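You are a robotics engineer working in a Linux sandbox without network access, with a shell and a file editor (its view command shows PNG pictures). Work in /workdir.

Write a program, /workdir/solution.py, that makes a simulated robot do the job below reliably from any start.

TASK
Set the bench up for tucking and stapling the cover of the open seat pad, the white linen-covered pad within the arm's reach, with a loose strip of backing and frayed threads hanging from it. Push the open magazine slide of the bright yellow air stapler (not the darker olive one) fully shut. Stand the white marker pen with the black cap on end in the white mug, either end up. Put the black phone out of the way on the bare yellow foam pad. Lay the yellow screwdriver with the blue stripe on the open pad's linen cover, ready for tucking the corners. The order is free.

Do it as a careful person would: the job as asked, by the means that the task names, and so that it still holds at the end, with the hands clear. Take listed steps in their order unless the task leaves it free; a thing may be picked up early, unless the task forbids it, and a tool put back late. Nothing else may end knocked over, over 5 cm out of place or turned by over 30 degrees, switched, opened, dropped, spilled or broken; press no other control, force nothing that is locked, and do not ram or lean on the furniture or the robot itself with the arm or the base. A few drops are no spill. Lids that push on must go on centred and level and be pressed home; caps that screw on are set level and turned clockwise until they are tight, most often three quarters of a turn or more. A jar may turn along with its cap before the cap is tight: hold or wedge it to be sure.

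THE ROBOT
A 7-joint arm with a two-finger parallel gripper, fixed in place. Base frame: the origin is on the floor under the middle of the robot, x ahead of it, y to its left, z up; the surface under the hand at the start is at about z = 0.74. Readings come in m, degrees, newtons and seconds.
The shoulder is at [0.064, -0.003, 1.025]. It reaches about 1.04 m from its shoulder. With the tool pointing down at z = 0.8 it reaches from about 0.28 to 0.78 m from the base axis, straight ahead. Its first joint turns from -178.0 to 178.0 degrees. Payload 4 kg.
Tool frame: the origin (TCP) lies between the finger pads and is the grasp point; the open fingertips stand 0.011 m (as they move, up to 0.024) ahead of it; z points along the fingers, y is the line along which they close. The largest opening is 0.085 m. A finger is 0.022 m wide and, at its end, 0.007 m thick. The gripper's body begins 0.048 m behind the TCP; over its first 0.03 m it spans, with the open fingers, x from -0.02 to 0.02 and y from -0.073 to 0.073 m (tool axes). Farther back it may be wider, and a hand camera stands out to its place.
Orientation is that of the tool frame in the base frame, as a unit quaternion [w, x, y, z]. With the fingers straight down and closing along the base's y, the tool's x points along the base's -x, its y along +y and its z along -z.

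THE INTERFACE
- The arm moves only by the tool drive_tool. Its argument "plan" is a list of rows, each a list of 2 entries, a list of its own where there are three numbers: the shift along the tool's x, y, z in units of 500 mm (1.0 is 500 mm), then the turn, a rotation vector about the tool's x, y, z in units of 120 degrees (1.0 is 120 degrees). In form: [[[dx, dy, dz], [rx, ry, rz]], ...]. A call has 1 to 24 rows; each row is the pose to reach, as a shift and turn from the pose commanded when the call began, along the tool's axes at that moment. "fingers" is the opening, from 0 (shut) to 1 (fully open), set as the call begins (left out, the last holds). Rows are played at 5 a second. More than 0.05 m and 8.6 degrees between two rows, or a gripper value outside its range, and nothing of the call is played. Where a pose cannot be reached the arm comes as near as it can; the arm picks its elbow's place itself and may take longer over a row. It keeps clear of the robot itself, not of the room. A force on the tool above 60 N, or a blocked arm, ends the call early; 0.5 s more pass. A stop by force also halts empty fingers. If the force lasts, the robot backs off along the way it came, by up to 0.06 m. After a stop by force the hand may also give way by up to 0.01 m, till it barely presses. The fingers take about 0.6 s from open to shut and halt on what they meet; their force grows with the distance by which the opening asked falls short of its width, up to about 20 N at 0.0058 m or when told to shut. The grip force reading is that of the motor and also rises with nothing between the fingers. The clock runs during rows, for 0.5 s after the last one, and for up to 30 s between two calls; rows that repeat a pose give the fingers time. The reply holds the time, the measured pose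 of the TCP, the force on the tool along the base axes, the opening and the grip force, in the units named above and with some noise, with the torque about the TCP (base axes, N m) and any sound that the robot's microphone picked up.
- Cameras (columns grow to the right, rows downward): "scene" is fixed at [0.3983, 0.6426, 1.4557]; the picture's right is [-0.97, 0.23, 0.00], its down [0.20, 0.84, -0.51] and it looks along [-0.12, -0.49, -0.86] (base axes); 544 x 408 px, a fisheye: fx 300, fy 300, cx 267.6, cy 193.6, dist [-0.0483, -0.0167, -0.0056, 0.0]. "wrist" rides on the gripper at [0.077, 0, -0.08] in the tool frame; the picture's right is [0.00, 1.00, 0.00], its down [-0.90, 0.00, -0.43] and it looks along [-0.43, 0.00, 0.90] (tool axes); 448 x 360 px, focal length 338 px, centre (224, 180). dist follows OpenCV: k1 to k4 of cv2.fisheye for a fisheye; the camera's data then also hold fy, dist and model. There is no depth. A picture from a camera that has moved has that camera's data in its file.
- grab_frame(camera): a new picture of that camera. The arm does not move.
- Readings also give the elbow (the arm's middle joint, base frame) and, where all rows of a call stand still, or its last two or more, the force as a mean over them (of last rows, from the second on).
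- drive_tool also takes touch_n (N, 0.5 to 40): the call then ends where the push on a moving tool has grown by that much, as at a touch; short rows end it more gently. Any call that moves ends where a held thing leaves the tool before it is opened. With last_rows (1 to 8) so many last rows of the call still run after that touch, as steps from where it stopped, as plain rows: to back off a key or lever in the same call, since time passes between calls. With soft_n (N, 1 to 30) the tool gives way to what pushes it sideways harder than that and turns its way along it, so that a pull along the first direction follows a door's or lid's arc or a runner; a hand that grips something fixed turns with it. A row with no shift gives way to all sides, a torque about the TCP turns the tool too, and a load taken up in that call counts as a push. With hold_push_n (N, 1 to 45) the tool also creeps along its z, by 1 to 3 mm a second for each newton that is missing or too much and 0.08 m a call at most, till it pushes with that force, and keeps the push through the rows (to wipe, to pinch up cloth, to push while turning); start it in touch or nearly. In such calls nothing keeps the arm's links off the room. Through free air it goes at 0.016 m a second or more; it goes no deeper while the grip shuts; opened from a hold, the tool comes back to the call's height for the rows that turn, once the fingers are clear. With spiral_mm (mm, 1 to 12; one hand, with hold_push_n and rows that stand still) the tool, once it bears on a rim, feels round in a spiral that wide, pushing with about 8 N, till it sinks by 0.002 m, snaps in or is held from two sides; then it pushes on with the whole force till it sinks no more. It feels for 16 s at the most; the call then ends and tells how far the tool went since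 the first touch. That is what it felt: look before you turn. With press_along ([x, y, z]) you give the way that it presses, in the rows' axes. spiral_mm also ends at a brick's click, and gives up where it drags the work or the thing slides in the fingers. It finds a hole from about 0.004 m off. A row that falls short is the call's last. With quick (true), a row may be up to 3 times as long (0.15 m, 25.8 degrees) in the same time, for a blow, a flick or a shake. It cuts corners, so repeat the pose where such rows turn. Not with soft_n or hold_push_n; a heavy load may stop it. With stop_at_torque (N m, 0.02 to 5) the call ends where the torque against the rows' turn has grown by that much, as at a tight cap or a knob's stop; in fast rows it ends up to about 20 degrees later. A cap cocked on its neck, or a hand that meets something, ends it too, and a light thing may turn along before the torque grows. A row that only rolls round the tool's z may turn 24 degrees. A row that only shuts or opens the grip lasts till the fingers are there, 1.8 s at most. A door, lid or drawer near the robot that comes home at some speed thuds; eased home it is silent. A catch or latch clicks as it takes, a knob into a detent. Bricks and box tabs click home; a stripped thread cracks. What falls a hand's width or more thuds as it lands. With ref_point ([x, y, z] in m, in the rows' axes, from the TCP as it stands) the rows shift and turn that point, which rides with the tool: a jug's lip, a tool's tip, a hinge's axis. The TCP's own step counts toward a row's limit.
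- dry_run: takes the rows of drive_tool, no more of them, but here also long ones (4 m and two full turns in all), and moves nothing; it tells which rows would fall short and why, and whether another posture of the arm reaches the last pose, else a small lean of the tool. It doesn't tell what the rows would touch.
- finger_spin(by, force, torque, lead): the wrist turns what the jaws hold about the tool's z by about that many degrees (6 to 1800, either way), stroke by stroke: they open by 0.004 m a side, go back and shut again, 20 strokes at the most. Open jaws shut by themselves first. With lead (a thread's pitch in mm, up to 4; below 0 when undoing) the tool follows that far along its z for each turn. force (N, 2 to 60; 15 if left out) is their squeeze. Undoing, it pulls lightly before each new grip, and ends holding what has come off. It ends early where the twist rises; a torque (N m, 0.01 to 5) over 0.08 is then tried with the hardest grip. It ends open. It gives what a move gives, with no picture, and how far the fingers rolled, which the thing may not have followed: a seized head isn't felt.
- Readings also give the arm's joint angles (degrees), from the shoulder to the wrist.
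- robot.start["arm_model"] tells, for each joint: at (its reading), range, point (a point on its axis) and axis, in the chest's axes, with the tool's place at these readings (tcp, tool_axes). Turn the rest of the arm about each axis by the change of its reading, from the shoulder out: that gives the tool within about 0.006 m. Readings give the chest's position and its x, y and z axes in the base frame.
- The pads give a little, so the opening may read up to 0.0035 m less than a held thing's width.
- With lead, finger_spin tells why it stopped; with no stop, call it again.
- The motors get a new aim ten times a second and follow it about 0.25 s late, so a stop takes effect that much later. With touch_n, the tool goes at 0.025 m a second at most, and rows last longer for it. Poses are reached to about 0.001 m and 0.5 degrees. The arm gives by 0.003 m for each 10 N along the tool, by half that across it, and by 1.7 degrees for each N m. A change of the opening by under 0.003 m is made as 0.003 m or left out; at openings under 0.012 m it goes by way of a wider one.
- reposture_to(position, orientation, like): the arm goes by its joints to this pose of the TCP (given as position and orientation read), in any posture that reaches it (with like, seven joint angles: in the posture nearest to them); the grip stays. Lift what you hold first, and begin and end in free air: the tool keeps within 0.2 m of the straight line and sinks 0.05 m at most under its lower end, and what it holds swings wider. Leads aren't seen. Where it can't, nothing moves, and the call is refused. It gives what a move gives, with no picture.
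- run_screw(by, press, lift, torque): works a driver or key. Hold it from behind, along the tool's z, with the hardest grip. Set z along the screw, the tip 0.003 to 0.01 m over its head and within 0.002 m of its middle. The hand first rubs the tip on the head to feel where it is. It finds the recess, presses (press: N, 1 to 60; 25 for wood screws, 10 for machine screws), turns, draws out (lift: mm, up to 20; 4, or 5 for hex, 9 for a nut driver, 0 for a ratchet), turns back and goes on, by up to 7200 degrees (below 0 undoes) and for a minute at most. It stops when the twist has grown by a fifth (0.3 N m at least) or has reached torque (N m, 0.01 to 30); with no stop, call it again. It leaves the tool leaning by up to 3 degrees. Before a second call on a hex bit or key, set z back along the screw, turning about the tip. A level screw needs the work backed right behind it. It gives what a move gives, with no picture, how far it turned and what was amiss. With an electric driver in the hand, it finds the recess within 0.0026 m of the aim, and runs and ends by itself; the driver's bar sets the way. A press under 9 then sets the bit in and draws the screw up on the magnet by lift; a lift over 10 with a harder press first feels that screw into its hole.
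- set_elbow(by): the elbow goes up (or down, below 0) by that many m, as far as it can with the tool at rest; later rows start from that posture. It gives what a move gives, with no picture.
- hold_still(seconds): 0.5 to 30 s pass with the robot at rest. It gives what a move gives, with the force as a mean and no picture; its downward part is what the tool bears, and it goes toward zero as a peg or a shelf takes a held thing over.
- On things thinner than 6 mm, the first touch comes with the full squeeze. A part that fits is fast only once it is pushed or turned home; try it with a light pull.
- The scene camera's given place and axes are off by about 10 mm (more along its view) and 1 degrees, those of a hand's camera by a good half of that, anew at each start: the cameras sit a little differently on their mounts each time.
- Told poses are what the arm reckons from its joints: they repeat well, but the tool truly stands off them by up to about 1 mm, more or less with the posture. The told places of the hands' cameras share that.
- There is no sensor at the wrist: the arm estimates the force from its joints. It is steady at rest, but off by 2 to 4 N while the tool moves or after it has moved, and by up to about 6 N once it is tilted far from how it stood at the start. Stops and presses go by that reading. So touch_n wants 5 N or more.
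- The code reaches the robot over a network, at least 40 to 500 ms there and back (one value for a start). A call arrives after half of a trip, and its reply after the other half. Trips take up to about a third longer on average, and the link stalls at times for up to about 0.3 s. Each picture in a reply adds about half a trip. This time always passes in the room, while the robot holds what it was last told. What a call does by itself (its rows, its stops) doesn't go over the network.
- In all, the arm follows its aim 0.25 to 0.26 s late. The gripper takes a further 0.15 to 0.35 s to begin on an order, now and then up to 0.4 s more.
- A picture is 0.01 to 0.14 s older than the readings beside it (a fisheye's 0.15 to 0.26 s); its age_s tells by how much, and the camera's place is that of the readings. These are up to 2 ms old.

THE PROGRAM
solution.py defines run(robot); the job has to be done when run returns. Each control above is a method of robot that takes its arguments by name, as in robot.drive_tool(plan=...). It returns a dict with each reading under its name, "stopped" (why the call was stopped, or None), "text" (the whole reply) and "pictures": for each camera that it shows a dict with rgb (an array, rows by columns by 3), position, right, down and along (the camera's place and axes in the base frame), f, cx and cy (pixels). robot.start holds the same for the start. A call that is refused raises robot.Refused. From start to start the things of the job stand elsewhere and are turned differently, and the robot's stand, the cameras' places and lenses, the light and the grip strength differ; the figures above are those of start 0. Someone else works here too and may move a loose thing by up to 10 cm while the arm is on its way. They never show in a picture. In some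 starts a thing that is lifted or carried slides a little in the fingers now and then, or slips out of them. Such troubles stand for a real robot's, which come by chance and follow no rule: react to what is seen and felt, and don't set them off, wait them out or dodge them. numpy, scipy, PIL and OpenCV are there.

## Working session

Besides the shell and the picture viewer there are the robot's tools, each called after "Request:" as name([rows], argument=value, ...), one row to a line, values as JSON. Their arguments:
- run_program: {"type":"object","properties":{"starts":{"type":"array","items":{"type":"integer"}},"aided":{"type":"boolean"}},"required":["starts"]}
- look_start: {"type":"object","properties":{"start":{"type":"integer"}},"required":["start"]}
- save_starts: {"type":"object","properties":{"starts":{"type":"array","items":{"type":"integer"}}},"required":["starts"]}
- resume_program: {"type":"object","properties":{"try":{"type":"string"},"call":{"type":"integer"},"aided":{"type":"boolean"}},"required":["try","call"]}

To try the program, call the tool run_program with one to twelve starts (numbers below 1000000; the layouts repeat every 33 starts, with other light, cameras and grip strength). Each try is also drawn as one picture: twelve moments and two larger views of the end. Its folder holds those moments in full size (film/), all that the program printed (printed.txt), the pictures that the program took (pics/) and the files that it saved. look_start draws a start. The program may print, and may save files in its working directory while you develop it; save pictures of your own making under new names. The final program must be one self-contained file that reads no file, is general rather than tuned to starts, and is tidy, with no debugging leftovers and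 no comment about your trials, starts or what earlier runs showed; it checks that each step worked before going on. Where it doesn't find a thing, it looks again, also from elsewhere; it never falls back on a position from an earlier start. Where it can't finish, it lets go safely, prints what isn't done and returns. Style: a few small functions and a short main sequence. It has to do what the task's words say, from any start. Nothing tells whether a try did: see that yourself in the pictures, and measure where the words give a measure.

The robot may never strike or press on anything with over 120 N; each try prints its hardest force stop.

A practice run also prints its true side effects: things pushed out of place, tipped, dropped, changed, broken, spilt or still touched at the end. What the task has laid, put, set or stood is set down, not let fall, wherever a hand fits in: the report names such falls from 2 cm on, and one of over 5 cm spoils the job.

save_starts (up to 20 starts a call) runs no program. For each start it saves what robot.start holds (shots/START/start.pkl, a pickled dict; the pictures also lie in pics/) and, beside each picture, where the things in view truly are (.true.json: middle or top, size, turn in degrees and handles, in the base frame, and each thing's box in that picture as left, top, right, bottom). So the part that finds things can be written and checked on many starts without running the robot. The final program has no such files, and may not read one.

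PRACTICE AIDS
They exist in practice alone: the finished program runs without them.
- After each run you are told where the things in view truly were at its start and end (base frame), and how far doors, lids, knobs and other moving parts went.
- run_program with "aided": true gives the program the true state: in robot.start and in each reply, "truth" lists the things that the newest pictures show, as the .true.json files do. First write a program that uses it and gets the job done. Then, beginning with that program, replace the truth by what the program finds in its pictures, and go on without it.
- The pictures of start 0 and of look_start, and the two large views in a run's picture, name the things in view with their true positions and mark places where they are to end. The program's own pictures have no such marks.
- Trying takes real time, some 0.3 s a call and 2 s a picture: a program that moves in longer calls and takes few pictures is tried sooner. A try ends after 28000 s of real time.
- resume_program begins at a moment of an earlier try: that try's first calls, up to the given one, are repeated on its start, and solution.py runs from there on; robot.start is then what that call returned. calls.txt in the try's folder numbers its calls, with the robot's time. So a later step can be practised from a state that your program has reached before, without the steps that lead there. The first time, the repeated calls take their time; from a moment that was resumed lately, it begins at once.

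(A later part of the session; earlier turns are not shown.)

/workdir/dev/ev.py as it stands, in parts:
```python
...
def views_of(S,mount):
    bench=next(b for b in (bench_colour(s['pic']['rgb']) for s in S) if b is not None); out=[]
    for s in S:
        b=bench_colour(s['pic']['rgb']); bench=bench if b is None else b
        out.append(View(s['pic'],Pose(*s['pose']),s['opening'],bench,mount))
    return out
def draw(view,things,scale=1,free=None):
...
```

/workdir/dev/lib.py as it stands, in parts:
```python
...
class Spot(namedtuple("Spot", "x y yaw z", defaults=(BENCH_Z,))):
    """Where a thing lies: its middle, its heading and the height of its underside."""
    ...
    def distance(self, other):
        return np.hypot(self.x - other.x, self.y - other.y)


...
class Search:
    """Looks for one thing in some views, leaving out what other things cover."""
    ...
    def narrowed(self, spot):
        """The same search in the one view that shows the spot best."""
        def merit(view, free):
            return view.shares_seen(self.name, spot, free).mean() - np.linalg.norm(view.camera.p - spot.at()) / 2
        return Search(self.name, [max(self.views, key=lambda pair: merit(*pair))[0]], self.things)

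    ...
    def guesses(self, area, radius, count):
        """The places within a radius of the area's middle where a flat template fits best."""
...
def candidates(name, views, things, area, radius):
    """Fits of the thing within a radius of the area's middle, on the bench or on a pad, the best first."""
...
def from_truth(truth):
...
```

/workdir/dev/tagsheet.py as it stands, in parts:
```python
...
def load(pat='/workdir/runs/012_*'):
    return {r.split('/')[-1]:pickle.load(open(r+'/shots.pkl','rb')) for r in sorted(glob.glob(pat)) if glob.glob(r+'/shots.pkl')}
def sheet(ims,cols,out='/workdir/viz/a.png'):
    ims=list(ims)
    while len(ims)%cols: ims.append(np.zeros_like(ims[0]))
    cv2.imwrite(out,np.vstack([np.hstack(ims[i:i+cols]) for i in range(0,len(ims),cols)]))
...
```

```bash
cd /workdir && cat src/30_see.py
```

```text
# ---------------------------------------------------------------- seeing

# What the things look like, as coloured rounded blocks that are painted in this order.
Part = namedtuple("Part", "colour u v half_u half_v radius low high round", defaults=(False,))
LOOKS = {
    "stapler": [Part("yellow", -0.014, 0.020, 0.069, 0.017, 0.008, 0.005, 0.039, True),
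                Part("light", -0.005, -0.050, 0.085, 0.008, 0.001, 0.033, 0.034),
                Part("black", 0.087, -0.062, 0.008, 0.018, 0.001, 0.018, 0.030),
                Part("yellow", 0.0785, 0.023, 0.0295, 0.043, 0.008, 0.008, 0.036)],
    "slide": [Part("light", 0.002, 0.016, 0.006, 0.004, 0.001, 0.029, 0.030),
              Part("black", 0.0045, 0.0, 0.0045, 0.011, 0.001, 0.018, 0.028),
              Part("black", 0.030, -0.008, 0.030, 0.003, 0.001, 0.018, 0.028)],
    "mug": [Part("neutral", 0.0, 0.0, 0.039, 0.039, 0.039, 0.0, 0.095),
            Part("neutral", 0.056, 0.0, 0.020, 0.006, 0.003, 0.045, 0.075),
            Part("white", 0.0, 0.0, 0.039, 0.039, 0.039, 0.094, 0.095),
            Part("neutral", 0.0, 0.0, 0.034, 0.034, 0.034, 0.094, 0.095)],
    "phone": [Part("grey", 0.0, 0.0, 0.076, 0.040, 0.012, 0.002, 0.009)],
    "marker": [Part("white", -0.020, 0.0, 0.0395, 0.0084, 0.001, 0.0, 0.0168, True),
               Part("black", 0.0435, 0.0, 0.024, 0.009, 0.001, 0.0, 0.018, True),
               Part("black", -0.0635, 0.0, 0.004, 0.008, 0.001, 0.0, 0.0168, True)],
    "screwdriver": [Part("handle", -0.088, 0.0, 0.044, 0.0145, 0.005, 0.0, 0.029, True),
                    Part("handle", -0.031, 0.0, 0.014, 0.011, 0.003, 0.004, 0.026, True),
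                    Part("neutral", 0.060, 0.0, 0.070, 0.003, 0.001, 0.010, 0.016, True),
                    Part("blue", -0.088, 0.0, 0.034, 0.007, 0.003, 0.028, 0.029)],
    "foam": [Part("foam", 0.0, 0.0, 0.226, 0.226, 0.050, 0.020, 0.045)],
    "linen": [Part("white", 0.0, 0.0, 0.226, 0.226, 0.040, 0.020, 0.045)],
}
SYMMETRY = {"phone": 2, "foam": 4, "linen": 4}
Match = namedtuple("Match", "quality seen spot")


def ramp(values, zero, one):
    return np.clip((values - zero) / (one - zero), 0, 1)


def bench_colour(rgb):
    """The colour of the blue-grey bench, or None where the picture shows little of it."""
    pixels = rgb[::3, ::3].reshape(-1, 3) + 4.0
    red, blue = np.log(pixels[:, [0, 2]] / pixels[:, 1:2]).T
    bench = (blue > 0.04) & (blue < 0.35) & (red > -0.25) & (red < 0.06) & (pixels[:, 1] > 50)
    return np.median(pixels[bench], axis=0) if bench.mean() > 0.08 else None


def colour_maps(rgb, bench):
    """How much each pixel belongs to each colour class, judged against the bench's colour."""
    tone = np.log((cv2.GaussianBlur(rgb.astype(np.float32), (0, 0), 0.8) + 4) / np.float32(bench))
    light, red, blue = tone[..., 1], tone[..., 0] - tone[..., 1], tone[..., 2] - tone[..., 1]
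    neutral = ramp(blue, -0.03, -0.10) * ramp(blue, -0.34, -0.27) * ramp(red, 0.21, 0.14)
    yellow = ramp(blue, -0.45, -0.70) * ramp(red, 0.0, 0.08) * ramp(red, 0.55, 0.45)
    stripe = ramp(blue, 0.10, 0.35)
    maps = {"bench": ramp(blue, -0.10, -0.04) * (1 - stripe), "neutral": neutral,
            "white": neutral * ramp(light, 0.05, 0.35), "light": neutral * ramp(light, -0.5, -0.1),
            "grey": neutral * ramp(light, 0.5, 0.3), "black": neutral * ramp(light, -0.1, -0.5),
            "yellow": yellow * ramp(light, -0.15, 0.2), "handle": np.maximum(yellow, stripe), "blue": stripe,
            "foam": ramp(blue, -0.27, -0.34) * ramp(blue, -0.75, -0.6) * ramp(light, -0.2, 0.1)}
    return {colour: cv2.GaussianBlur(share, (0, 0), 0.8) for colour, share in maps.items()}


def part_points(part):
    """Points in the thing's own frame whose convex hull is the part."""
    angles = (np.arange(24) + 0.5) * np.pi / 12
    u = np.sign(np.cos(angles)) * (part.half_u - part.radius) + part.radius * np.cos(angles)
    v = np.sign(np.sin(angles)) * (part.half_v - part.radius) + part.radius * np.sin(angles)
    around = np.linspace(0, np.pi, 7)
    levels = zip((1 + np.cos(around)) / 2, np.sin(around)) if part.round else ((0, 1), (1, 1))
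    return np.vstack([np.c_[part.u + u, part.v + v * width, np.full(24, part.low + (part.high - part.low) * up)]
                      for up, width in levels])


PART_POINTS = {name: [part_points(part) for part in parts] for name, parts in LOOKS.items()}


class View:
    """A picture from the hand's camera, with its colour classes and the camera's corrected pose."""

    def __init__(self, picture, hand, opening, bench, mount):
        self.rgb, self.focal = picture["rgb"], picture["f"]
        self.centre = np.array([picture["cx"], picture["cy"]]) - 0.5
        axes = np.array([picture["right"], picture["down"], picture["along"]], float).T
        self.told = Pose(np.array(picture["position"], float), axes)
        self.remount(mount)
        self.maps = colour_maps(self.rgb, bench)
        self.free = np.ones(self.rgb.shape[:2], np.uint8)
        for corners in finger_boxes(opening, 0.005):
            self.fill(self.free, self.project(hand.to_base(corners)), 0)

    def remount(self, mount):
        self.camera = Pose(self.told.to_base(mount[:3]), self.told.R @ turn(mount[3:], 1))

    def project(self, points):
        local = self.camera.to_tool(points)
        return self.centre + self.focal * local[..., :2] / np.maximum(local[..., 2:], 0.01)

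    def on_plane(self, pixels, height):
        rays = np.c_[(pixels - self.centre) / self.focal, np.ones(len(pixels))] @ self.camera.R.T
        return self.camera.p + rays * (height - self.camera.p[2]) / rays[:, 2:]

    def sample(self, image, points):
        """The image's values where a grid of points appears, and 0 outside it."""
        return cv2.remap(image, self.project(points).astype(np.float32), None, cv2.INTER_LINEAR)

    @staticmethod
    def fill(image, pixels, value):
        cv2.fillConvexPoly(image, cv2.convexHull(np.rint(16 * pixels).astype(np.int32)), value, shift=4)

    def unexplained(self, things):
        """The pixels that are covered neither by the fingers nor by these things."""
        free = self.free.copy()
        for name, spot in things.items():
            for points in PART_POINTS.get(name, ()):
                self.fill(free, self.project(spot.pose.to_base(points)), 0)
        return cv2.erode(free, np.ones((3, 3), np.uint8))

    def shares_seen(self, name, spot, free):
        """How much of each part lies in the free part of the picture."""
        free = np.float32(free)
        return np.array([self.sample(free, spot.pose.to_base(points)[None]).mean() for points in PART_POINTS[name]])

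    def compare(self, name, spot, free, ring_colours=()):
        """For each part, and each colour sought in a ring round them: the pixels seen and their colour's sum."""
        pose, parts = spot.pose, LOOKS[name]
        outlines = [self.project(pose.to_base(points)) for points in PART_POINTS[name]]
        wanted = [(index + 1, part.colour) for index, part in enumerate(parts)] + [(255, c) for c in ring_colours]
        result, pixels = np.zeros((len(wanted), 2)), np.vstack(outlines)
        reach = np.clip(0.006 * self.focal / np.linalg.norm(pose.p - self.camera.p), 3, 12) + 2
        low = np.maximum(pixels.min(axis=0) - reach, 0).astype(int)
        high = np.minimum(pixels.max(axis=0) + reach, free.shape[::-1]).astype(int)
        if (high <= low).any():
            return result
        window = np.s_[low[1]:high[1], low[0]:high[0]]
        labels = np.zeros(free[window].shape, np.uint8)
        for index, outline in enumerate(outlines):
            self.fill(labels, outline - low, index + 1)
        if ring_colours:
            distance = cv2.distanceTransform(np.uint8(labels == 0), cv2.DIST_L2, 3)
            labels[(distance > 2) & (distance < reach)] = 255
        for row, (label, colour) in zip(result, wanted):
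            mask = free[window] & (labels == label)
            row[:] = cv2.countNonZero(mask) * np.array([1, cv2.mean(self.maps[colour][window], mask)[0]])
        return result


class Search:
    """Looks for one thing in some views, leaving out what other things cover."""

    def __init__(self, name, views, things):
        others = {other: spot for other, spot in things.items() if other not in (name, "slide") + PADS}
        self.name, self.things = name, things
        self.views = [(view, view.unexplained(others)) for view in views]

    def narrowed(self, spot):
        """The same search in the one view that shows the spot best."""
        def merit(view, free):
            return view.shares_seen(self.name, spot, free).mean() - np.linalg.norm(view.camera.p - spot.at()) / 2
        return Search(self.name, [max(self.views, key=lambda pair: merit(*pair))[0]], self.things)

    def judge(self, spot):
        """How well the parts show their colours and stand out from the ground, and how much of them is seen."""
        own = LOOKS[self.name][0].colour
        ground = LOOKS[pad_under(spot, self.things) or "foam"][0].colour if spot.z > BENCH_Z + 0.04 else "bench"
        count, total = sum(view.compare(self.name, spot, free, (own, ground)) for view, free in self.views).T
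        seen = np.max([view.shares_seen(self.name, spot, free) for view, free in self.views], axis=0)
        shares, weights = total / np.maximum(count, 1), np.sqrt(count[:-2]) + 1e-6
        inside = np.exp(np.average(np.log(0.1 + 0.9 * shares[:-2]), weights=weights))
        return Match(inside * (1 - shares[-2]) * (0.4 + 0.6 * shares[-1]), min(seen[0], seen.mean()), spot)

    def overlap(self, spot):
        count, total = sum(view.compare(self.name, spot, free) for view, free in self.views).T
        return (total - 0.5 * count).sum()

    def fit(self, spot, step=0.006):
        """Shifts and turns the thing until its parts cover their colours best."""
        lever = max(abs(part.u) + part.half_u for part in LOOKS[self.name])
        for size in (step, 0.002):
            def moved(change, start=spot):
                return start._replace(x=start.x + change[0], y=start.y + change[1], yaw=start.yaw + change[2] / lever)
            options = dict(initial_simplex=size * np.vstack([np.zeros(3), np.eye(3)]), xatol=size / 12, fatol=np.inf)
            spot = moved(minimize(lambda x: -self.overlap(moved(x)), np.zeros(3), method="Nelder-Mead", options=options).x)
            if self.name == "mug" and size == step:
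                spot = max((spot._replace(yaw=yaw) for yaw in rad(np.arange(0, 360, 10))), key=self.overlap)
        return self.judge(spot)

    def top_views(self, grid):
        """For each part, its colour as seen from above over the grid: positive where present."""
        layers = []
        for part in LOOKS[self.name]:
            points = grid + (part.low + part.high) / 2 * UP
            signed = sum(view.sample((view.maps[part.colour] - 0.5) * free, points) for view, free in self.views)
            seen = sum(view.sample(np.float32(free), points) for view, free in self.views)
            layers.append(signed / np.maximum(seen, 1))
        return layers

    def guesses(self, area, radius, count):
        """The places within a radius of the area's middle where a flat template fits best."""
        parts = LOOKS[self.name]
        size = max(np.hypot(abs(part.u) + part.half_u, abs(part.v) + part.half_v) for part in parts)
        cell = max(0.004, size / 30)
        steps, near = (np.arange(-int(r / cell), int(r / cell) + 1) * cell for r in (radius + size, size + 3 * cell))
        grid = Spot(area.x, area.y, 0.0, area.z).at(*np.meshgrid(steps, steps))
        layers, best, yaws = self.top_views(grid), np.full(grid.shape[:2], -1.0), np.zeros(grid.shape[:2])
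        for yaw in rad(np.arange(0, 360 // SYMMETRY.get(self.name, 1), 10)):
            u, v = Spot(0, 0, yaw).own(Spot(0, 0, 0).at(*np.meshgrid(near, near)))
            distances = np.array([block_distance(u, v, part[1:6]) for part in parts])
            masks = np.float32(ramp(distances, cell / 2, -cell / 2))
            masks[:-1] *= np.cumprod(1 - masks[:0:-1], axis=0)[::-1]
            weights = np.sqrt(masks.sum(axis=(1, 2)) + 1e-6)
            kernels = masks / weights[:, None, None] / weights.sum()
            ring = np.abs(distances.min(axis=0) - 2 * cell) < cell
            kernels[0] -= 0.7 * ring / ring.sum()
            score = sum(cv2.filter2D(layer, -1, kernel, borderType=cv2.BORDER_CONSTANT)
                        for layer, kernel in zip(layers, kernels))
            yaws[score > best], best = yaw, np.maximum(best, score)
        best[np.hypot(*np.meshgrid(steps, steps)) > radius] = -1
        peaks = np.argwhere((best == ndimage.maximum_filter(best, 11)) & (best > 0.1))
        return [Spot(*grid[i, j, :2], yaws[i, j], area.z) for i, j in sorted(peaks, key=lambda ij: -best[tuple(ij)])[:count]]


def candidates(name, views, things, area, radius):
    """Fits of the thing within a radius of the area's middle, on the bench or on a pad, the best first."""
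    search = Search(name, views, things)
    guesses = search.guesses(area._replace(z=BENCH_Z), radius, 6)
    if name in PADS:
        return sorted((search.fit(guess) for guess in guesses), reverse=True)
    guesses = [guess for guess in guesses if not pad_under(guess, things)]
    for pad in PADS:
        if name in GOALS and pad in things and things[pad].distance(area) < radius + 0.3:
            guesses += [guess for guess in search.guesses(things[pad]._replace(z=PAD_Z), 0.3, 2) if pad_under(guess, things)]
    return sorted((search.narrowed(guess).fit(guess) for guess in guesses), reverse=True)


def slide_gap(view, stapler):
    """How far the magazine slide stands open."""
    search = Search("slide", [view], {})
    return max(np.arange(-0.004, SLIDE_TRAVEL + 0.005, 0.0005), key=lambda gap: search.overlap(slide_spot(stapler, gap)))


def fit_mount(name, views, spots, things, mount):
    """The camera's offset from its told pose that makes its sightings of one thing agree, and the misfit left."""
    for _ in range(3):
        spots = [Search(name, [view], things).fit(spot).spot for view, spot in zip(views, spots)]
        pixels = [view.project(spot.at((0.0, 0.03), 0, 0.005)) for view, spot in zip(views, spots)]

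        def sightings(offset):
            for view, pair in zip(views, pixels):
                view.remount(offset)
                middle, ahead = view.on_plane(pair, spots[0].z + 0.005)
                yield Spot(*middle[:2], np.arctan2(*(ahead - middle)[1::-1]), spots[0].z)

        def misfit(offset):
            table = np.array(list(sightings(offset)))[:, :3]
            table[:, 2] = wrap(2 * (table[:, 2] - table[0, 2])) / 2
            return np.r_[((table - table.mean(axis=0)) / (0.0007, 0.0007, rad(0.25))).ravel(),
                         offset / (0.005, 0.005, 0.008, 0.012, 0.012, 0.012)]

        mount = least_squares(misfit, mount, x_scale=0.01).x
        spots = list(sightings(mount))
    debug("mount", (mount * ([1000] * 3 + [57.3] * 3)).round(2), misfit(mount).round(1))  # DEV
    return mount, np.abs(misfit(mount)[:-6]).max()
```

```bash
cd /workdir && cat src/40_plan.py && cat src/aided.py src/dev.py && cat dev/mk.sh dev/ed.py
```

```text
# ---------------------------------------------------------------- planning

Grasp = namedtuple("Grasp", "cost place flip tilt lean")
Plan = namedtuple("Plan", "grasp joints")


def grasp_pose(name, spot, grasp):
    """The tool's pose with the pads centred on the grasp's place and the fingertips just off the bench."""
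    grip, height = GRIPS[name], SHAPES[name][0][5]
    R = tool_axes(spot.yaw + grasp.flip * np.pi, grasp.tilt, grasp.lean)
    rise = np.cross(R[:, 1], heading(spot.yaw + grasp.flip * np.pi))
    tips = np.vstack([finger_points(grip.width), finger_points(grip.opening)]) @ R.T
    p = spot.at(grasp.place, 0, height / 2)
    p = p + rise * (spot.z + grip.tip_height - p[2] - tips[:, 2].min()) / rise[2]
    tip = fingertip(grip.width)
    pad = box_points((-0.011, 0, tip - 0.037), (0.011, 0, tip), 0.002) @ R.T + p
    touching = pad[pad[:, 2] < max(spot.z + 0.8 * height, pad[:, 2].min() + 0.002)]
    return Pose(p + (grasp.place - spot.own(touching)[0].mean()) * heading(spot.yaw), R)


def grasp_options(name):
    """All ways to take a thing, each with a cost that grows with its awkwardness."""
    places = GRIPS[name].places
    tilts = {"phone": range(0, 55, 5), "marker": range(-20, 55, 10), "screwdriver": range(-30, 55, 10)}[name]
    leans = (0,) if name == "phone" else (0, -7, 7, -14, 14, -21, 21)
    for place, flip, tilt, lean in itertools.product(places, (0, 1), tilts, leans):
        cost = abs(lean) / 7 + (0.5 + abs(tilt) / 20 if tilt < 0 else 0)
        if name == "marker":
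            towards_free_end = (place < 0) != bool(flip)
            cost += abs((tilt if towards_free_end else -tilt) - 35) / 25 + (0 if towards_free_end else 2)
        else:
            cost += abs(place - places[0]) / 0.02 + abs(tilt) / 40
        yield Grasp(cost, place, flip, rad(tilt), rad(lean))


def grasp_room(name, pose, things):
    """How far the hand stays from the other things on its way in and out."""
    hand = hand_points(GRIPS[name].opening)
    way = [pose.backed(d) for d in (0, 0.015, 0.04, 0.075, STAND_OFF)] + [pose.shifted(0.03 * UP)]
    if pose.to_base(BODY)[:, 2].min() < things[name].z + 0.012:
        return -1.0
    return clearance(np.vstack([step.to_base(hand) for step in way]), things, (name, pad_under(things[name], things)))


def free_grasps(model, name, things):
    """The grasps that are within reach and clear of other things, the best first."""
    found = []
    for grasp in grasp_options(name):
        pose = grasp_pose(name, things[name], grasp)
        strain = max(model.strain(*step) for step in (pose, pose.backed(STAND_OFF), pose.shifted(0.05 * UP)))
        room = grasp_room(name, pose, things) if strain < 1 else -1
        if room > 0.002:
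            found.append(grasp._replace(cost=grasp.cost + 1.5 * strain ** 2 + 3 * max(0, 1 - room / 0.012) ** 2))
    return sorted(found)


def laying_poses(model, name, spot, pose, pad_name, things):
    """Poses that lay the held thing flat and well inside a pad, with their costs."""
    pad, block = things[pad_name], SHAPES[pad_name][0]
    grid = box_points((-0.18, -0.18, block[5]), (0.18, 0.18, block[5]), 0.012)
    middles, outline = pad.at(*grid.T), thing_points(name, spot) - spot.at()
    for angle in rad(np.arange(-180, 180, 10)):
        spin = turn(UP, angle)
        R, p = spin @ pose.R, middles + spin @ (pose.p - spot.at())
        margin = -block_distance(*pad.own(middles[:, None] + outline @ spin.T), block).max(axis=1)
        strain = np.maximum(model.strain(p, R), model.strain(p + 0.06 * UP, R))
        cost = 4 * np.maximum(0, 1 - margin / 0.10) ** 2 + strain ** 2 - margin 
        cost[(margin < 0.03) | (strain > 1)] = np.inf
        best = cost.argmin()
        if np.isfinite(cost[best]):
            yield cost[best], Pose(p[best], R)


def standing_poses(model, foot, axis, pose, mug):
    """Poses that stand the held marker's foot on the middle of the mug's floor, with their costs."""
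    normal = np.cross(axis, -UP)
    upright = turn(normal / max(np.linalg.norm(normal), 1e-9), np.arctan2(np.linalg.norm(normal), -axis[2]))
    for angle in rad(np.arange(-180, 180, 10)):
        spin = turn(UP, angle) @ upright
        goal = Pose(mug.at(height=MUG_FLOOR) + spin @ (pose.p - foot), spin @ pose.R)
        strain = max(model.strain(*goal), model.strain(*goal.shifted((MUG_HEIGHT + 0.02) * UP)))
        if strain < 1:
            yield 2 * strain ** 2, goal


def over_goal(name, goal):
    return goal.shifted((0.018 + (MUG_HEIGHT - MUG_FLOOR if name == "marker" else 0)) * UP)


def deliveries(model, name, spot, pose, grasp, things, joints):
    """Poses that put the thing held at pose in its place, as (cost, pose, posture over it), the best first."""
    if name == "marker":
        end = -np.sign(grasp.place)
        goals = standing_poses(model, spot.at(end * MARKER_HALF, 0, 0.009), end * heading(spot.yaw), pose,
                               things["mug"])
    else:
        goals = laying_poses(model, name, spot, pose, GOALS[name], things)
    hand, found = hand_points(GRIPS[name].opening), []
    skip = (name,) if name == "marker" else (name, GOALS[name])
    for cost, goal in sorted(goals, key=lambda option: option[0]):
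        if found and cost > min(option[0] for option in found):
            break
        points = np.vstack([goal.backed(d).to_base(hand) for d in (0, 0.04, 0.08)])
        if clearance(points, things, skip) > 0.003 and points[:, 2].min() > BENCH_Z + 0.015:
            over = over_goal(name, goal)
            for end in model.postures(over):
                if model.follow(end, over.steps_to(goal, 0.04)) is not None:
                    found.append((cost + 0.5 * model.twist(end) + 0.15 * np.abs(end - joints).sum(), goal, end))
    return sorted(found, key=lambda option: option[0])


def plan_move(model, name, things):
    """The best grasp from which the thing can be brought to its goal, or None."""
    best, best_cost = None, np.inf
    for grasp in free_grasps(model, name, things)[:40]:
        if grasp.cost >= best_cost - 0.7:
            break
        pose = grasp_pose(name, things[name], grasp)
        ready = pose.backed(STAND_OFF)
        for joints in model.postures(ready):
            down = model.follow(joints, ready.steps_to(pose, 0.03) + [pose.shifted(0.04 * UP)])
            options = [] if down is None else deliveries(model, name, things[name], pose, grasp, things, down)
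            if options and grasp.cost + 0.5 * model.twist(down) + options[0][0] < best_cost:
                best, best_cost = Plan(grasp, joints), grasp.cost + 0.5 * model.twist(down) + options[0][0]
                goal = options[0]  # DEV
    debug("plan", name, best and [np.round(best.grasp[:3], 3), np.degrees(best.grasp[3:]).round(), np.degrees(best.joints).round(), goal[1].p.round(3), np.degrees(goal[2]).round()], round(best_cost, 2))  # DEV
    return best


def carry_route(model, start, joints, end, end_joints, load, things, floor):
    """Poses along the joints' shortest way between two poses, as low as the floor and the things allow."""
    errors = [pose.p - model.forward(q)[0].p for pose, q in ((start, joints), (end, end_joints))]
    poses, heights = [], []
    for k in np.linspace(0, 1, int(np.abs(end_joints - joints).sum() / rad(5)) + 3):
        pose = model.forward(joints + (end_joints - joints) * k)[0].shifted(errors[0] * (1 - k) + errors[1] * k)
        points = pose.to_base(load)
        poses.append(pose)
        heights.append(pose.p[2] + (np.maximum(skyline(points, things, 0.03) + 0.018, floor) - points[:, 2]).max())
    heights = ndimage.uniform_filter1d(ndimage.maximum_filter1d(heights, 5), 3)
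    corners = [start] + [Pose(np.r_[p[:2], z], R) for (p, R), z in zip(poses, heights)] + [end]
    return [step for a, b in zip(corners, corners[1:]) for step in a.steps_to(b, 0.03)]


def look_poses(model, target, distance, things, roll=0, slant=0, aim=(0.0, 0.0)):
    """Poses from which the camera sees the target at the aim in its picture, those nearest the wish first."""
    outward, options = np.arctan2(*(target - model.shoulder)[1::-1]), []
    sight = distance * (CAMERA_AXES @ (*aim, 1.0)) + CAMERA_PLACE
    for swing, tip in itertools.product(range(-90, 91, 15), range(-30, 46, 5)):
        R = tool_axes(outward + rad(roll + swing), rad(slant + tip) + CAMERA_TILT)
        pose = Pose(target - R @ sight, R)
        strain = model.strain(*pose)
        if strain < 0.9:
            options.append((abs(swing) / 30 + abs(tip) / (5 if slant > 30 else 15) + strain ** 2, pose))
    for _, pose in sorted(options, key=lambda option: option[0])[:20]:
        if clearance(pose.to_base(hand_points(FULL_OPENING)), things) > 0.03:
            yield pose


def push_pose(stapler, gap, tilt, flip):
    """The shut fingers' pose with their side against the end of a slide that is open by the gap."""
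    R = tool_axes(stapler.yaw + flip * np.pi, tilt)
    fingers = box_points((-0.011, 0, fingertip(0) - 0.03), (0.011, 0, fingertip(0)), 0.002) @ R.T
    height = SLIDE_HEIGHT - 0.012 - fingers[:, 2].min()
    level = fingers[np.abs(fingers[:, 2] + height - SLIDE_HEIGHT) < 0.008]
    return Pose(slide_spot(stapler, gap).at(-(level @ heading(stapler.yaw)).max(), 0, height), R)


def plan_push(model, things, gap):
    """Tilt, roll and posture for pushing the slide home from the gap, or None."""
    options = []
    for flip, tilt in itertools.product((0, 1), rad([0, 8, -8, 16, -16, 24])):
        start, end = (push_pose(things["stapler"], place, tilt, flip) for place in (gap, -0.008))
        ready = start.shifted(0.06 * UP)
        way = ready.steps_to(start, 0.03) + start.steps_to(end, 0.03)
        room = clearance(np.vstack([step.to_base(hand_points(0)) for step in way]), things, ("stapler", "slide"))
        strain = max(model.strain(*step) for step in [ready] + way)
        for joints in model.postures(ready):
            if room > 0.002 and model.follow(joints, way) is not None:
                options.append((abs(tilt - rad(4)) * 4 + strain ** 2 + flip + model.twist(joints), tilt, flip, joints))
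    return min(options, key=lambda option: option[0])[1:] if options else None


def from_truth(truth):
    T={t['name']:t for t in truth}; out={}
    for n,k,dy in (('screwdriver','blue-striped screwdriver',0),('phone','mobile phone',90),('marker','marker pen',0),('mug','mug',0)):
        if k in T:
            t=T[k]; c=np.array(t['centre']); yaw=rad(t['yaw']+dy)
            if n=='mug': c=c-0.018*heading(yaw)
            out[n]=Spot(c[0],c[1],yaw,t['foot_top_z'][0])
    t=T.get('foam of the bare seat pad')
    if t: out['foam']=Spot(t['top'][0],t['top'][1],rad(t['yaw']))
    t=T.get('linen cover')
    if t:
        d=np.subtract(t['own_corners'][2],t['own_corners'][1]); out['linen']=Spot(t['centre'][0],t['centre'][1],np.arctan2(d[1],d[0]))
    t=T.get('yellow air stapler magazine slide')
    if t:
        yaw=np.arctan2(-t['axis'][1],-t['axis'][0]); h=np.array(t['handles'][0])-0.003*heading(yaw)-0.002*heading(yaw+np.pi/2)
        out['slide']=Spot(h[0],h[1],yaw); c=out['slide'].at(t['now']-SLIDE_SHUT_U,-SLIDE_V); out['stapler']=Spot(c[0],c[1],yaw)
    return out

import pickle, time
SHOTS=[]; LOG=[]
def debug(*a): LOG.append(' '.join(str(x) for x in a))
def debug_move(r,arrived,distance,angle):
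    debug('   t=%.1f'%r['clock'],r['position'],'F',r['contact_force'],'w',r['gripper_width'],[round(v) for v in r['joint angles']],'' if arrived else 'NOT ARRIVED %.4f %.1f'%(distance,np.degrees(angle)),(r['stopped'] or '')[:70],r.get('heard',''))
def debug_shot(tag,reply,arm):
    SHOTS.append(dict(tag=tag,pic=reply['pictures']['wrist'],truth=reply.get('truth'),pose=tuple(arm.pose),opening=arm.opening,clock=arm.reading['clock']))
    debug('  shot',len(SHOTS)-1,tag)
def debug_save():
    pickle.dump(SHOTS,open('shots.pkl','wb')); open('log.txt','w').write('\n'.join(LOG)+'\n')
#!/bin/sh
cd /workdir && cat src/10_head.py src/20_arm.py src/30_see.py src/40_plan.py src/aided.py src/dev.py > dev/lib.py
def sub(f,a,b,cnt=1):
    s=open(f).read(); assert a in s,(f,a); open(f,'w').write(s.replace(a,b,cnt))
def between(f,a,b,new):
    s=open(f).read(); i=s.index(a); j=s.index(b,i) if b else len(s); open(f,'w').write(s[:i]+new+s[j:])
H,A,S,P,J=('/workdir/src/'+n+'.py' for n in ('10_head','20_arm','30_see','40_plan','50_jobs'))
```

```bash
cd /workdir && cat src/aided_jobs.py && cat dev/ev.py dev/tagsheet.py dev/planall.py dev/truth.py; cat /tmp/t2.py; ls runs
```

```text
def look_pose(target, azimuth, slant, distance):
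    R = tool_axes(azimuth, slant + rad(25.5))
    along = R @ np.array([-0.43, 0, 0.903])
    return Pose(target - distance * along - R @ np.array([0.077, 0, -0.08]), R)

class Bench:
    def __init__(s, robot):
        s.robot=robot; s.arm=Arm(robot); s.things=from_truth(robot.start['truth']); s.model=s.arm.model
        debug_shot('start',robot.start,s.arm)
    def look(s,tag):
        r=s.robot.grab_frame(camera='wrist'); debug_shot(tag,r,s.arm); new=from_truth(r['truth'])
        for n,p in new.items():
            o=s.things.get(n)
            if o and o.distance(p)>0.004 and n not in ('slide',) and not tag.startswith('held'): debug('MOVED',n,np.round(o,3),np.round(p,3),'tcp',s.arm.pose.p.round(3),tag)
        if not tag.startswith('held'): s.things.update(new)
        else:
            t=[t for t in r['truth'] if t['name'] in ('marker pen','mobile phone','blue-striped screwdriver') and tag.split()[-1] in t['name']]
            for k in t: debug('   HELD',k['name'],s.arm.pose.to_tool(np.array(k['centre'])).round(3),k['yaw'],k['tilt'])
            if 'mug' in new:
                if new['mug'].distance(s.things['mug'])>0.004: debug('MOVED mug',tag)
                s.things['mug']=new['mug']
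    def visit(s,poses):
        for p in poses:
            try: s.arm.travel(p); return True
            except Trouble as e: debug('TROUBLE',e)
        return False
    def survey(s):
        for az in rad([54,85,23,-8,-39,-70]):
            if s.visit(Pose(s.model.shoulder*(1,1,0)+r*heading(az)+z*UP,tool_axes(az,rad(t))) for r,z,t in ((.5,1.27,42),(.45,1.2,45),(.45,1.12,48))[int(az>1.2):]): s.look('survey')
    def options(s,t,d,roll=0,slant=0):
        az=np.arctan2(t[1],t[0]-0.06); out=[]
        for da,sl in itertools.product(range(-30,31,15),range(-30,45,5)):
            p=look_pose(t,az+rad(roll+da),rad(sl),d); st=s.model.strain(*p)
            if st<0.9: out.append((abs(da)/30+abs(sl-slant)/15+st**2,p))
        return [p for c,p in sorted(out,key=lambda o:o[0])[:12]]
    def calib(s):
        t=s.things['phone'].at()
        for da,sl,d in ((-80,-20,0.29),(-25,15,0.34),(25,-15,0.33),(80,-20,0.29)):
            if s.visit(s.options(t,d,da,sl)): s.look('calib')
    def view(s,name,tag,d=0.33,h=0):
        if s.visit(s.options(s.things[name].at(height=h),d)): s.look(tag)
    def push(s):
        a=s.arm; s.view('stapler','view stapler',0.42)
        tilt,flip,q=plan_push(s.model,s.things,0.08); sl=s.things['slide']
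        a.travel(push_pose(sl,tilt,flip,-0.02).shifted(0.1*UP),q); s.look('ready slide'); a.set_opening(0); sl=s.things['slide']
        a.go(push_pose(sl,tilt,flip,-0.02),0.02)
        travel=SLIDE_SHUT_U-s.things['stapler'].own(sl.at())[0]
        a.line(push_pose(sl,tilt,flip,travel-0.002),0.005,touch_n=12)
        for k in range(5):
            if a.reading.get('heard'): break
            a.line(push_pose(sl,tilt,flip,travel+0.002*k),0.005)
        a.go(a.pose.shifted(-0.015*heading(sl.yaw))); a.go(a.pose.shifted(0.1*UP)); s.look('after slide'); a.set_opening(FULL_OPENING)
        s.view('stapler','view stapler shut',0.42)
    def move(s,name):
        a=s.arm; g=GRIPS[name]
        s.view(name,'view '+name)
        if name=='marker': s.view('mug','view mug',0.36,0.05)
        for k in range(3):
            plan=plan_move(s.model,name,s.things); spot=s.things[name]
            a.travel(grasp_pose(name,spot,plan.grasp).backed(STAND_OFF),plan.joints); s.look('ready '+name); a.set_opening(g.opening)
            if spot.distance(s.things[name])<0.005: break
        spot=s.things[name]; pose=grasp_pose(name,spot,plan.grasp)
        a.go(pose.backed(0.025))
        debug('down',a.line(pose,0.005,touch_n=8))
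        a.set_opening(0); debug('GRIP',a.opening); s.look('held grip '+name)
        a.go(pose.shifted(0.04*UP),0.01); s.look('held lifted '+name)
        cost,goal,q=deliveries(s.model,name,spot,pose,plan.grasp,s.things,a.joints)[0]
        load=np.vstack([hand_points(g.width),pose.to_tool(thing_points(name,spot))])
        others={k:v for k,v in s.things.items() if k!=name}
        a.carry(over_goal(name,goal),q,load,others); s.look('held over '+name)
        if name=='marker': a.go(goal.shifted(0.05*UP),0.015); s.look('held in '+name)
        a.go(goal.shifted(0.015*UP),0.01)
        debug('touch',a.lower_until_touch(0.025),'dz %.4f'%(a.pose.p[2]-goal.p[2])); s.look('held down '+name)
        a.set_opening(g.opening+0.01)
        a.go(a.pose.backed(0.03),0.01); a.go(a.pose.backed(0.08)); s.look('after '+name)
        a.set_opening(FULL_OPENING)
        s.view(name if name!='marker' else 'mug','placed '+name,0.36,0.05*(name=='marker'))

def run(robot):
    b=Bench(robot)
    try:
        b.survey(); b.calib(); b.push()
        for n in GOALS:
            try: b.move(n)
            except Trouble as e: debug('TROUBLE',n,e); b.arm.set_opening(FULL_OPENING)
    finally: debug_save()
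import sys,time; sys.path.insert(0,'/workdir/dev')
from lib import *
import tagsheet, pickle
np.set_printoptions(linewidth=200,suppress=True,precision=2)
def views_of(S,mount):
    bench=next(b for b in (bench_colour(s['pic']['rgb']) for s in S) if b is not None); out=[]
    for s in S:
        b=bench_colour(s['pic']['rgb']); bench=bench if b is None else b
        out.append(View(s['pic'],Pose(*s['pose']),s['opening'],bench,mount))
    return out
def draw(view,things,scale=1,free=None):
    im=cv2.resize(view.rgb[:,:,::-1],None,fx=scale,fy=scale,interpolation=cv2.INTER_CUBIC)
    for n,sp in (things.items() if isinstance(things,dict) else things):
        for pts in PART_POINTS[n]:
            uv=(view.project(sp.pose.to_base(pts))+0.5)*scale-0.5
            cv2.polylines(im,[cv2.convexHull(np.rint(16*uv).astype(np.int32))],True,(0,0,255),1,cv2.LINE_AA,4)
    m=cv2.resize(view.free if free is None else free,None,fx=scale,fy=scale,interpolation=cv2.INTER_NEAREST)
    cv2.drawContours(im,cv2.findContours(1-m,cv2.RETR_LIST,cv2.CHAIN_APPROX_NONE)[0],-1,(0,255,0),1)
    return im
def err(n,a,t):
    u,v=t.own(a.at()); k=SYMMETRY.get(n,1); return np.array([u*1000,v*1000,np.degrees(wrap((a.yaw-t.yaw)*k)/k)])
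import sys,pickle,cv2,glob,numpy as np
def load(pat='/workdir/runs/012_*'):
    return {r.split('/')[-1]:pickle.load(open(r+'/shots.pkl','rb')) for r in sorted(glob.glob(pat)) if glob.glob(r+'/shots.pkl')}
def sheet(ims,cols,out='/workdir/viz/a.png'):
    ims=list(ims)
    while len(ims)%cols: ims.append(np.zeros_like(ims[0]))
    cv2.imwrite(out,np.vstack([np.hstack(ims[i:i+cols]) for i in range(0,len(ims),cols)]))
if __name__=='__main__':
    pat,cols,scale,tags=sys.argv[1],int(sys.argv[2]),float(sys.argv[3]),sys.argv[4:]
    ims=[]
    for r,S in load('/workdir/runs/'+pat).items():
        for i,s in enumerate(S):
            if s['tag'] in tags:
                im=cv2.resize(s['pic']['rgb'][:,:,::-1],None,fx=scale,fy=scale,interpolation=cv2.INTER_AREA)
                cv2.putText(im,'%s %d %s'%(r[9:],i,s['tag']),(3,12),0,0.4,(0,0,255),1); ims.append(im)
    sheet(ims,cols)
import sys,time; sys.path.insert(0,'/workdir/dev')
from lib import *
from truth import truth
for s in range(33):
    d=pickle.load(open(f'/workdir/shots/{s}/start.pkl','rb')); m=Kinematics(d); th=from_truth(truth(s).values())
    t=time.time(); print('==',s)
    p=plan_push(m,th,0.08); print('push',p and (np.degrees(p[0]).round(),p[1],np.degrees(p[2]).round()))
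    for n in GOALS: plan_move(m,n,th)
    print('%.1fs'%(time.time()-t))
import json,pickle,numpy as np
def truth(s):
    T={}
    for c in ['scene','wrist']:
        for t in json.load(open(f'/workdir/shots/{s}/pics/000_{c}.true.json'))['things']: T[t['name']]=t
    return T
import sys; sys.path.insert(0,'/workdir/dev')
from ev import *
print(CAMERA_AXES)
R=tagsheet.load('/workdir/runs/012*')
for r,S in R.items():
    V=views_of(S,np.zeros(6)); sv=[v for s,v in zip(S,V) if s['tag'] in('start','survey')]
    th={}
    for s in S[:12]: th={**from_truth(s['truth']),**th}
    things={}; print(r)
    for n in ('foam','linen','stapler','mug','phone','marker','screwdriver'):
        t0=time.time(); C=candidates(n,sv,things,Spot(0.3,0,0),1.0)
        C=[c for c in C if c.seen>0.35]
        if C: things[n]=C[0].spot
        print('  %-12s'%n,C and err(n,C[0].spot,th[n]).round(0),[(round(c.quality,2),round(float(c.seen),2),int(1000*c.spot.distance(th[n]))) for c in C if c.seen>0.35][:3],'%.1fs'%(time.time()-t0))
002_start1
004_start1
005_start1
006_start20
007_start1
008_start0
008_start1
008_start15
009_start0
009_start15
010_start2
010_start21
010_start33
010_start5
010_start9
011_start0
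011_start20
012_start10
012_start11
012_start12
012_start13
012_start14
012_start3
012_start4
012_start6
012_start7
012_start8
013_start10
```

View /workdir/start0/pics/000_scene.png

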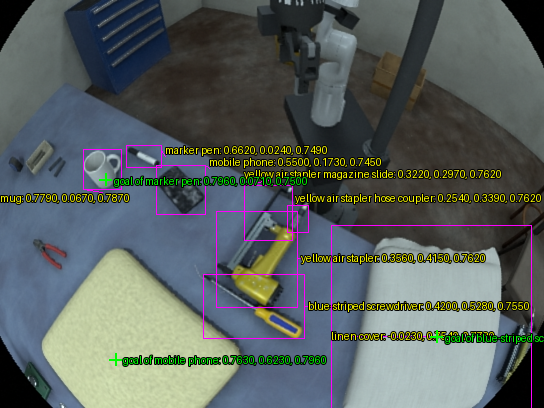

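```bash
cd /workdir && dev/mk.sh && cat > /tmp/t3.py <<'EOF'
import sys; sys.path.insert(0,'/workdir/dev')
from ev import *
ims=[]
for r,name in (('012_start10','phone'),('012_start3','screwdriver'),('012_start13','phone')):
    S=tagsheet.load('/workdir/runs/'+r)[r]
    V=views_of(S,np.zeros(6)); sv=[v for s,v in zip(S,V) if s['tag'] in('start','survey')]
    th={}
    for s in S[:12]: th={**from_truth(s['truth']),**th}
    things={}
    for n in ('foam','linen','stapler','mug','phone','marker','screwdriver'):
        C=[c for c in candidates(n,sv,things,Spot(0.3,0,0),1.0) if c.seen>0.35]
        if n==name:
            print(r,th[n]); 
            for c in C: print('  ',c)
            se=Search(n,sv,things)
            print([ (round(g.x,3),round(g.y,3)) for g in se.guesses(Spot(0.3,0,0),1.0,20)])
            for sp in (th[n],[c for c in C if c.spot.distance(th[n])>0.05][0].spot):
                v,free=se.narrowed(sp).views[0]
                ims.append(draw(v,{n:sp},1,free))
            break
        if C: things[n]=C[0].spot
tagsheet.sheet(ims,2)
EOF
python3 /tmp/t3.py
```

```text
012_start10 Spot(x=np.float64(0.431), y=np.float64(0.191), yaw=np.float64(4.101523742186674), z=0.74)
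   Match(quality=np.float64(0.6684718675004128), seen=np.float32(0.75), spot=Spot(x=np.float64(0.4349271120826296), y=np.float64(0.17985905721976453), yaw=np.float64(0.9502827573485063), z=0.74))
   Match(quality=np.float64(0.6474449628462595), seen=np.float32(0.7298177), spot=Spot(x=np.float64(1.1647109430064453), y=np.float64(-0.10051564251346444), yaw=np.float64(0.7828674242912731), z=0.74))
   Match(quality=np.float64(0.23277554525683872), seen=np.float32(0.75), spot=Spot(x=np.float64(2.754200960249885e-06), y=np.float64(0.49296974665637855), yaw=np.float64(2.745639360492758), z=0.74))
   Match(quality=np.float64(0.20789061774210926), seen=np.float32(0.5), spot=Spot(x=np.float64(0.13250605743996888), y=np.float64(0.2402145995072472), yaw=np.float64(1.8433377514466582), z=0.74))
   Match(quality=np.float64(0.20516378283657455), seen=np.float32(0.5), spot=Spot(x=np.float64(0.13276756821164154), y=np.float64(0.23975392873842782), yaw=np.float64(1.8564106944480891), z=0.74))
   Match(quality=np.float64(0.16108241207787063), seen=np.float32(0.57096356), spot=Spot(x=np.float64(0.1214248270305699), y=np.float64(-0.4193529693361128), yaw=np.float64(1.4270473259228733), z=0.74))
[(np.float64(0.428), np.float64(0.188)), (np.float64(1.156), np.float64(-0.1)), (np.float64(0.14), np.float64(0.236)), (np.float64(0.0), np.float64(0.496)), (np.float64(0.112), np.float64(-0.452)), (np.float64(0.136), np.float64(0.296)), (np.float64(0.416), np.float64(0.464)), (np.float64(0.112), np.float64(0.36)), (np.float64(0.652), np.float64(0.116)), (np.float64(-0.012), np.float64(-0.624)), (np.float64(0.372), np.float64(0.468)), (np.float64(0.228), np.float64(-0.376)), (np.float64(1.152), np.float64(0.428)), (np.float64(1.128), np.float64(0.488)), (np.float64(0.988), np.float64(-0.708)), (np.float64(0.256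), np.float64(-0.408)), (np.float64(0.372), np.float64(0.06)), (np.float64(-0.16), np.float64(0.572)), (np.float64(0.84), np.float64(-0.668)), (np.float64(0.944), np.float64(-0.764))]
012_start3 Spot(x=np.float64(0.491), y=np.float64(0.528), yaw=np.float64(-0.7853981633974483), z=0.74)
[(np.float64(-0.09), np.float64(0.606)), (np.float64(-0.05), np.float64(0.575)), (np.float64(0.034), np.float64(0.261)), (np.float64(0.039), np.float64(0.288)), (np.float64(-0.249), np.float64(0.62)), (np.float64(0.061), np.float64(0.12)), (np.float64(0.092), np.float64(0.111)), (np.float64(-0.253), np.float64(0.651)), (np.float64(0.043), np.float64(0.146)), (np.float64(0.043), np.float64(0.19)), (np.float64(0.043), np.float64(0.345)), (np.float64(0.495), np.float64(0.531)), (np.float64(0.344), np.float64(0.354)), (np.float64(0.309), np.float64(-0.292)), (np.float64(0.871), np.float64(-0.748)), (np.float64(0.119), np.float64(-0.394)), (np.float64(0.216), np.float64(-0.345)), (np.float64(0.38), np.float64(0.629)), (np.float64(1.044), np.float64(0.5)), (np.float64(0.167), np.float64(0.987))]Traceback (most recent call last):
  File "/tmp/t3.py", line 17, in <module>
    for sp in (th[n],[c for c in C if c.spot.distance(th[n])>0.05][0].spot):
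                     ~~~~~~~~~~~~~~~~~~~~~~~~~~~~~~~~~~~~~~~~~~~~~^^^
IndexError: list index out of range
```

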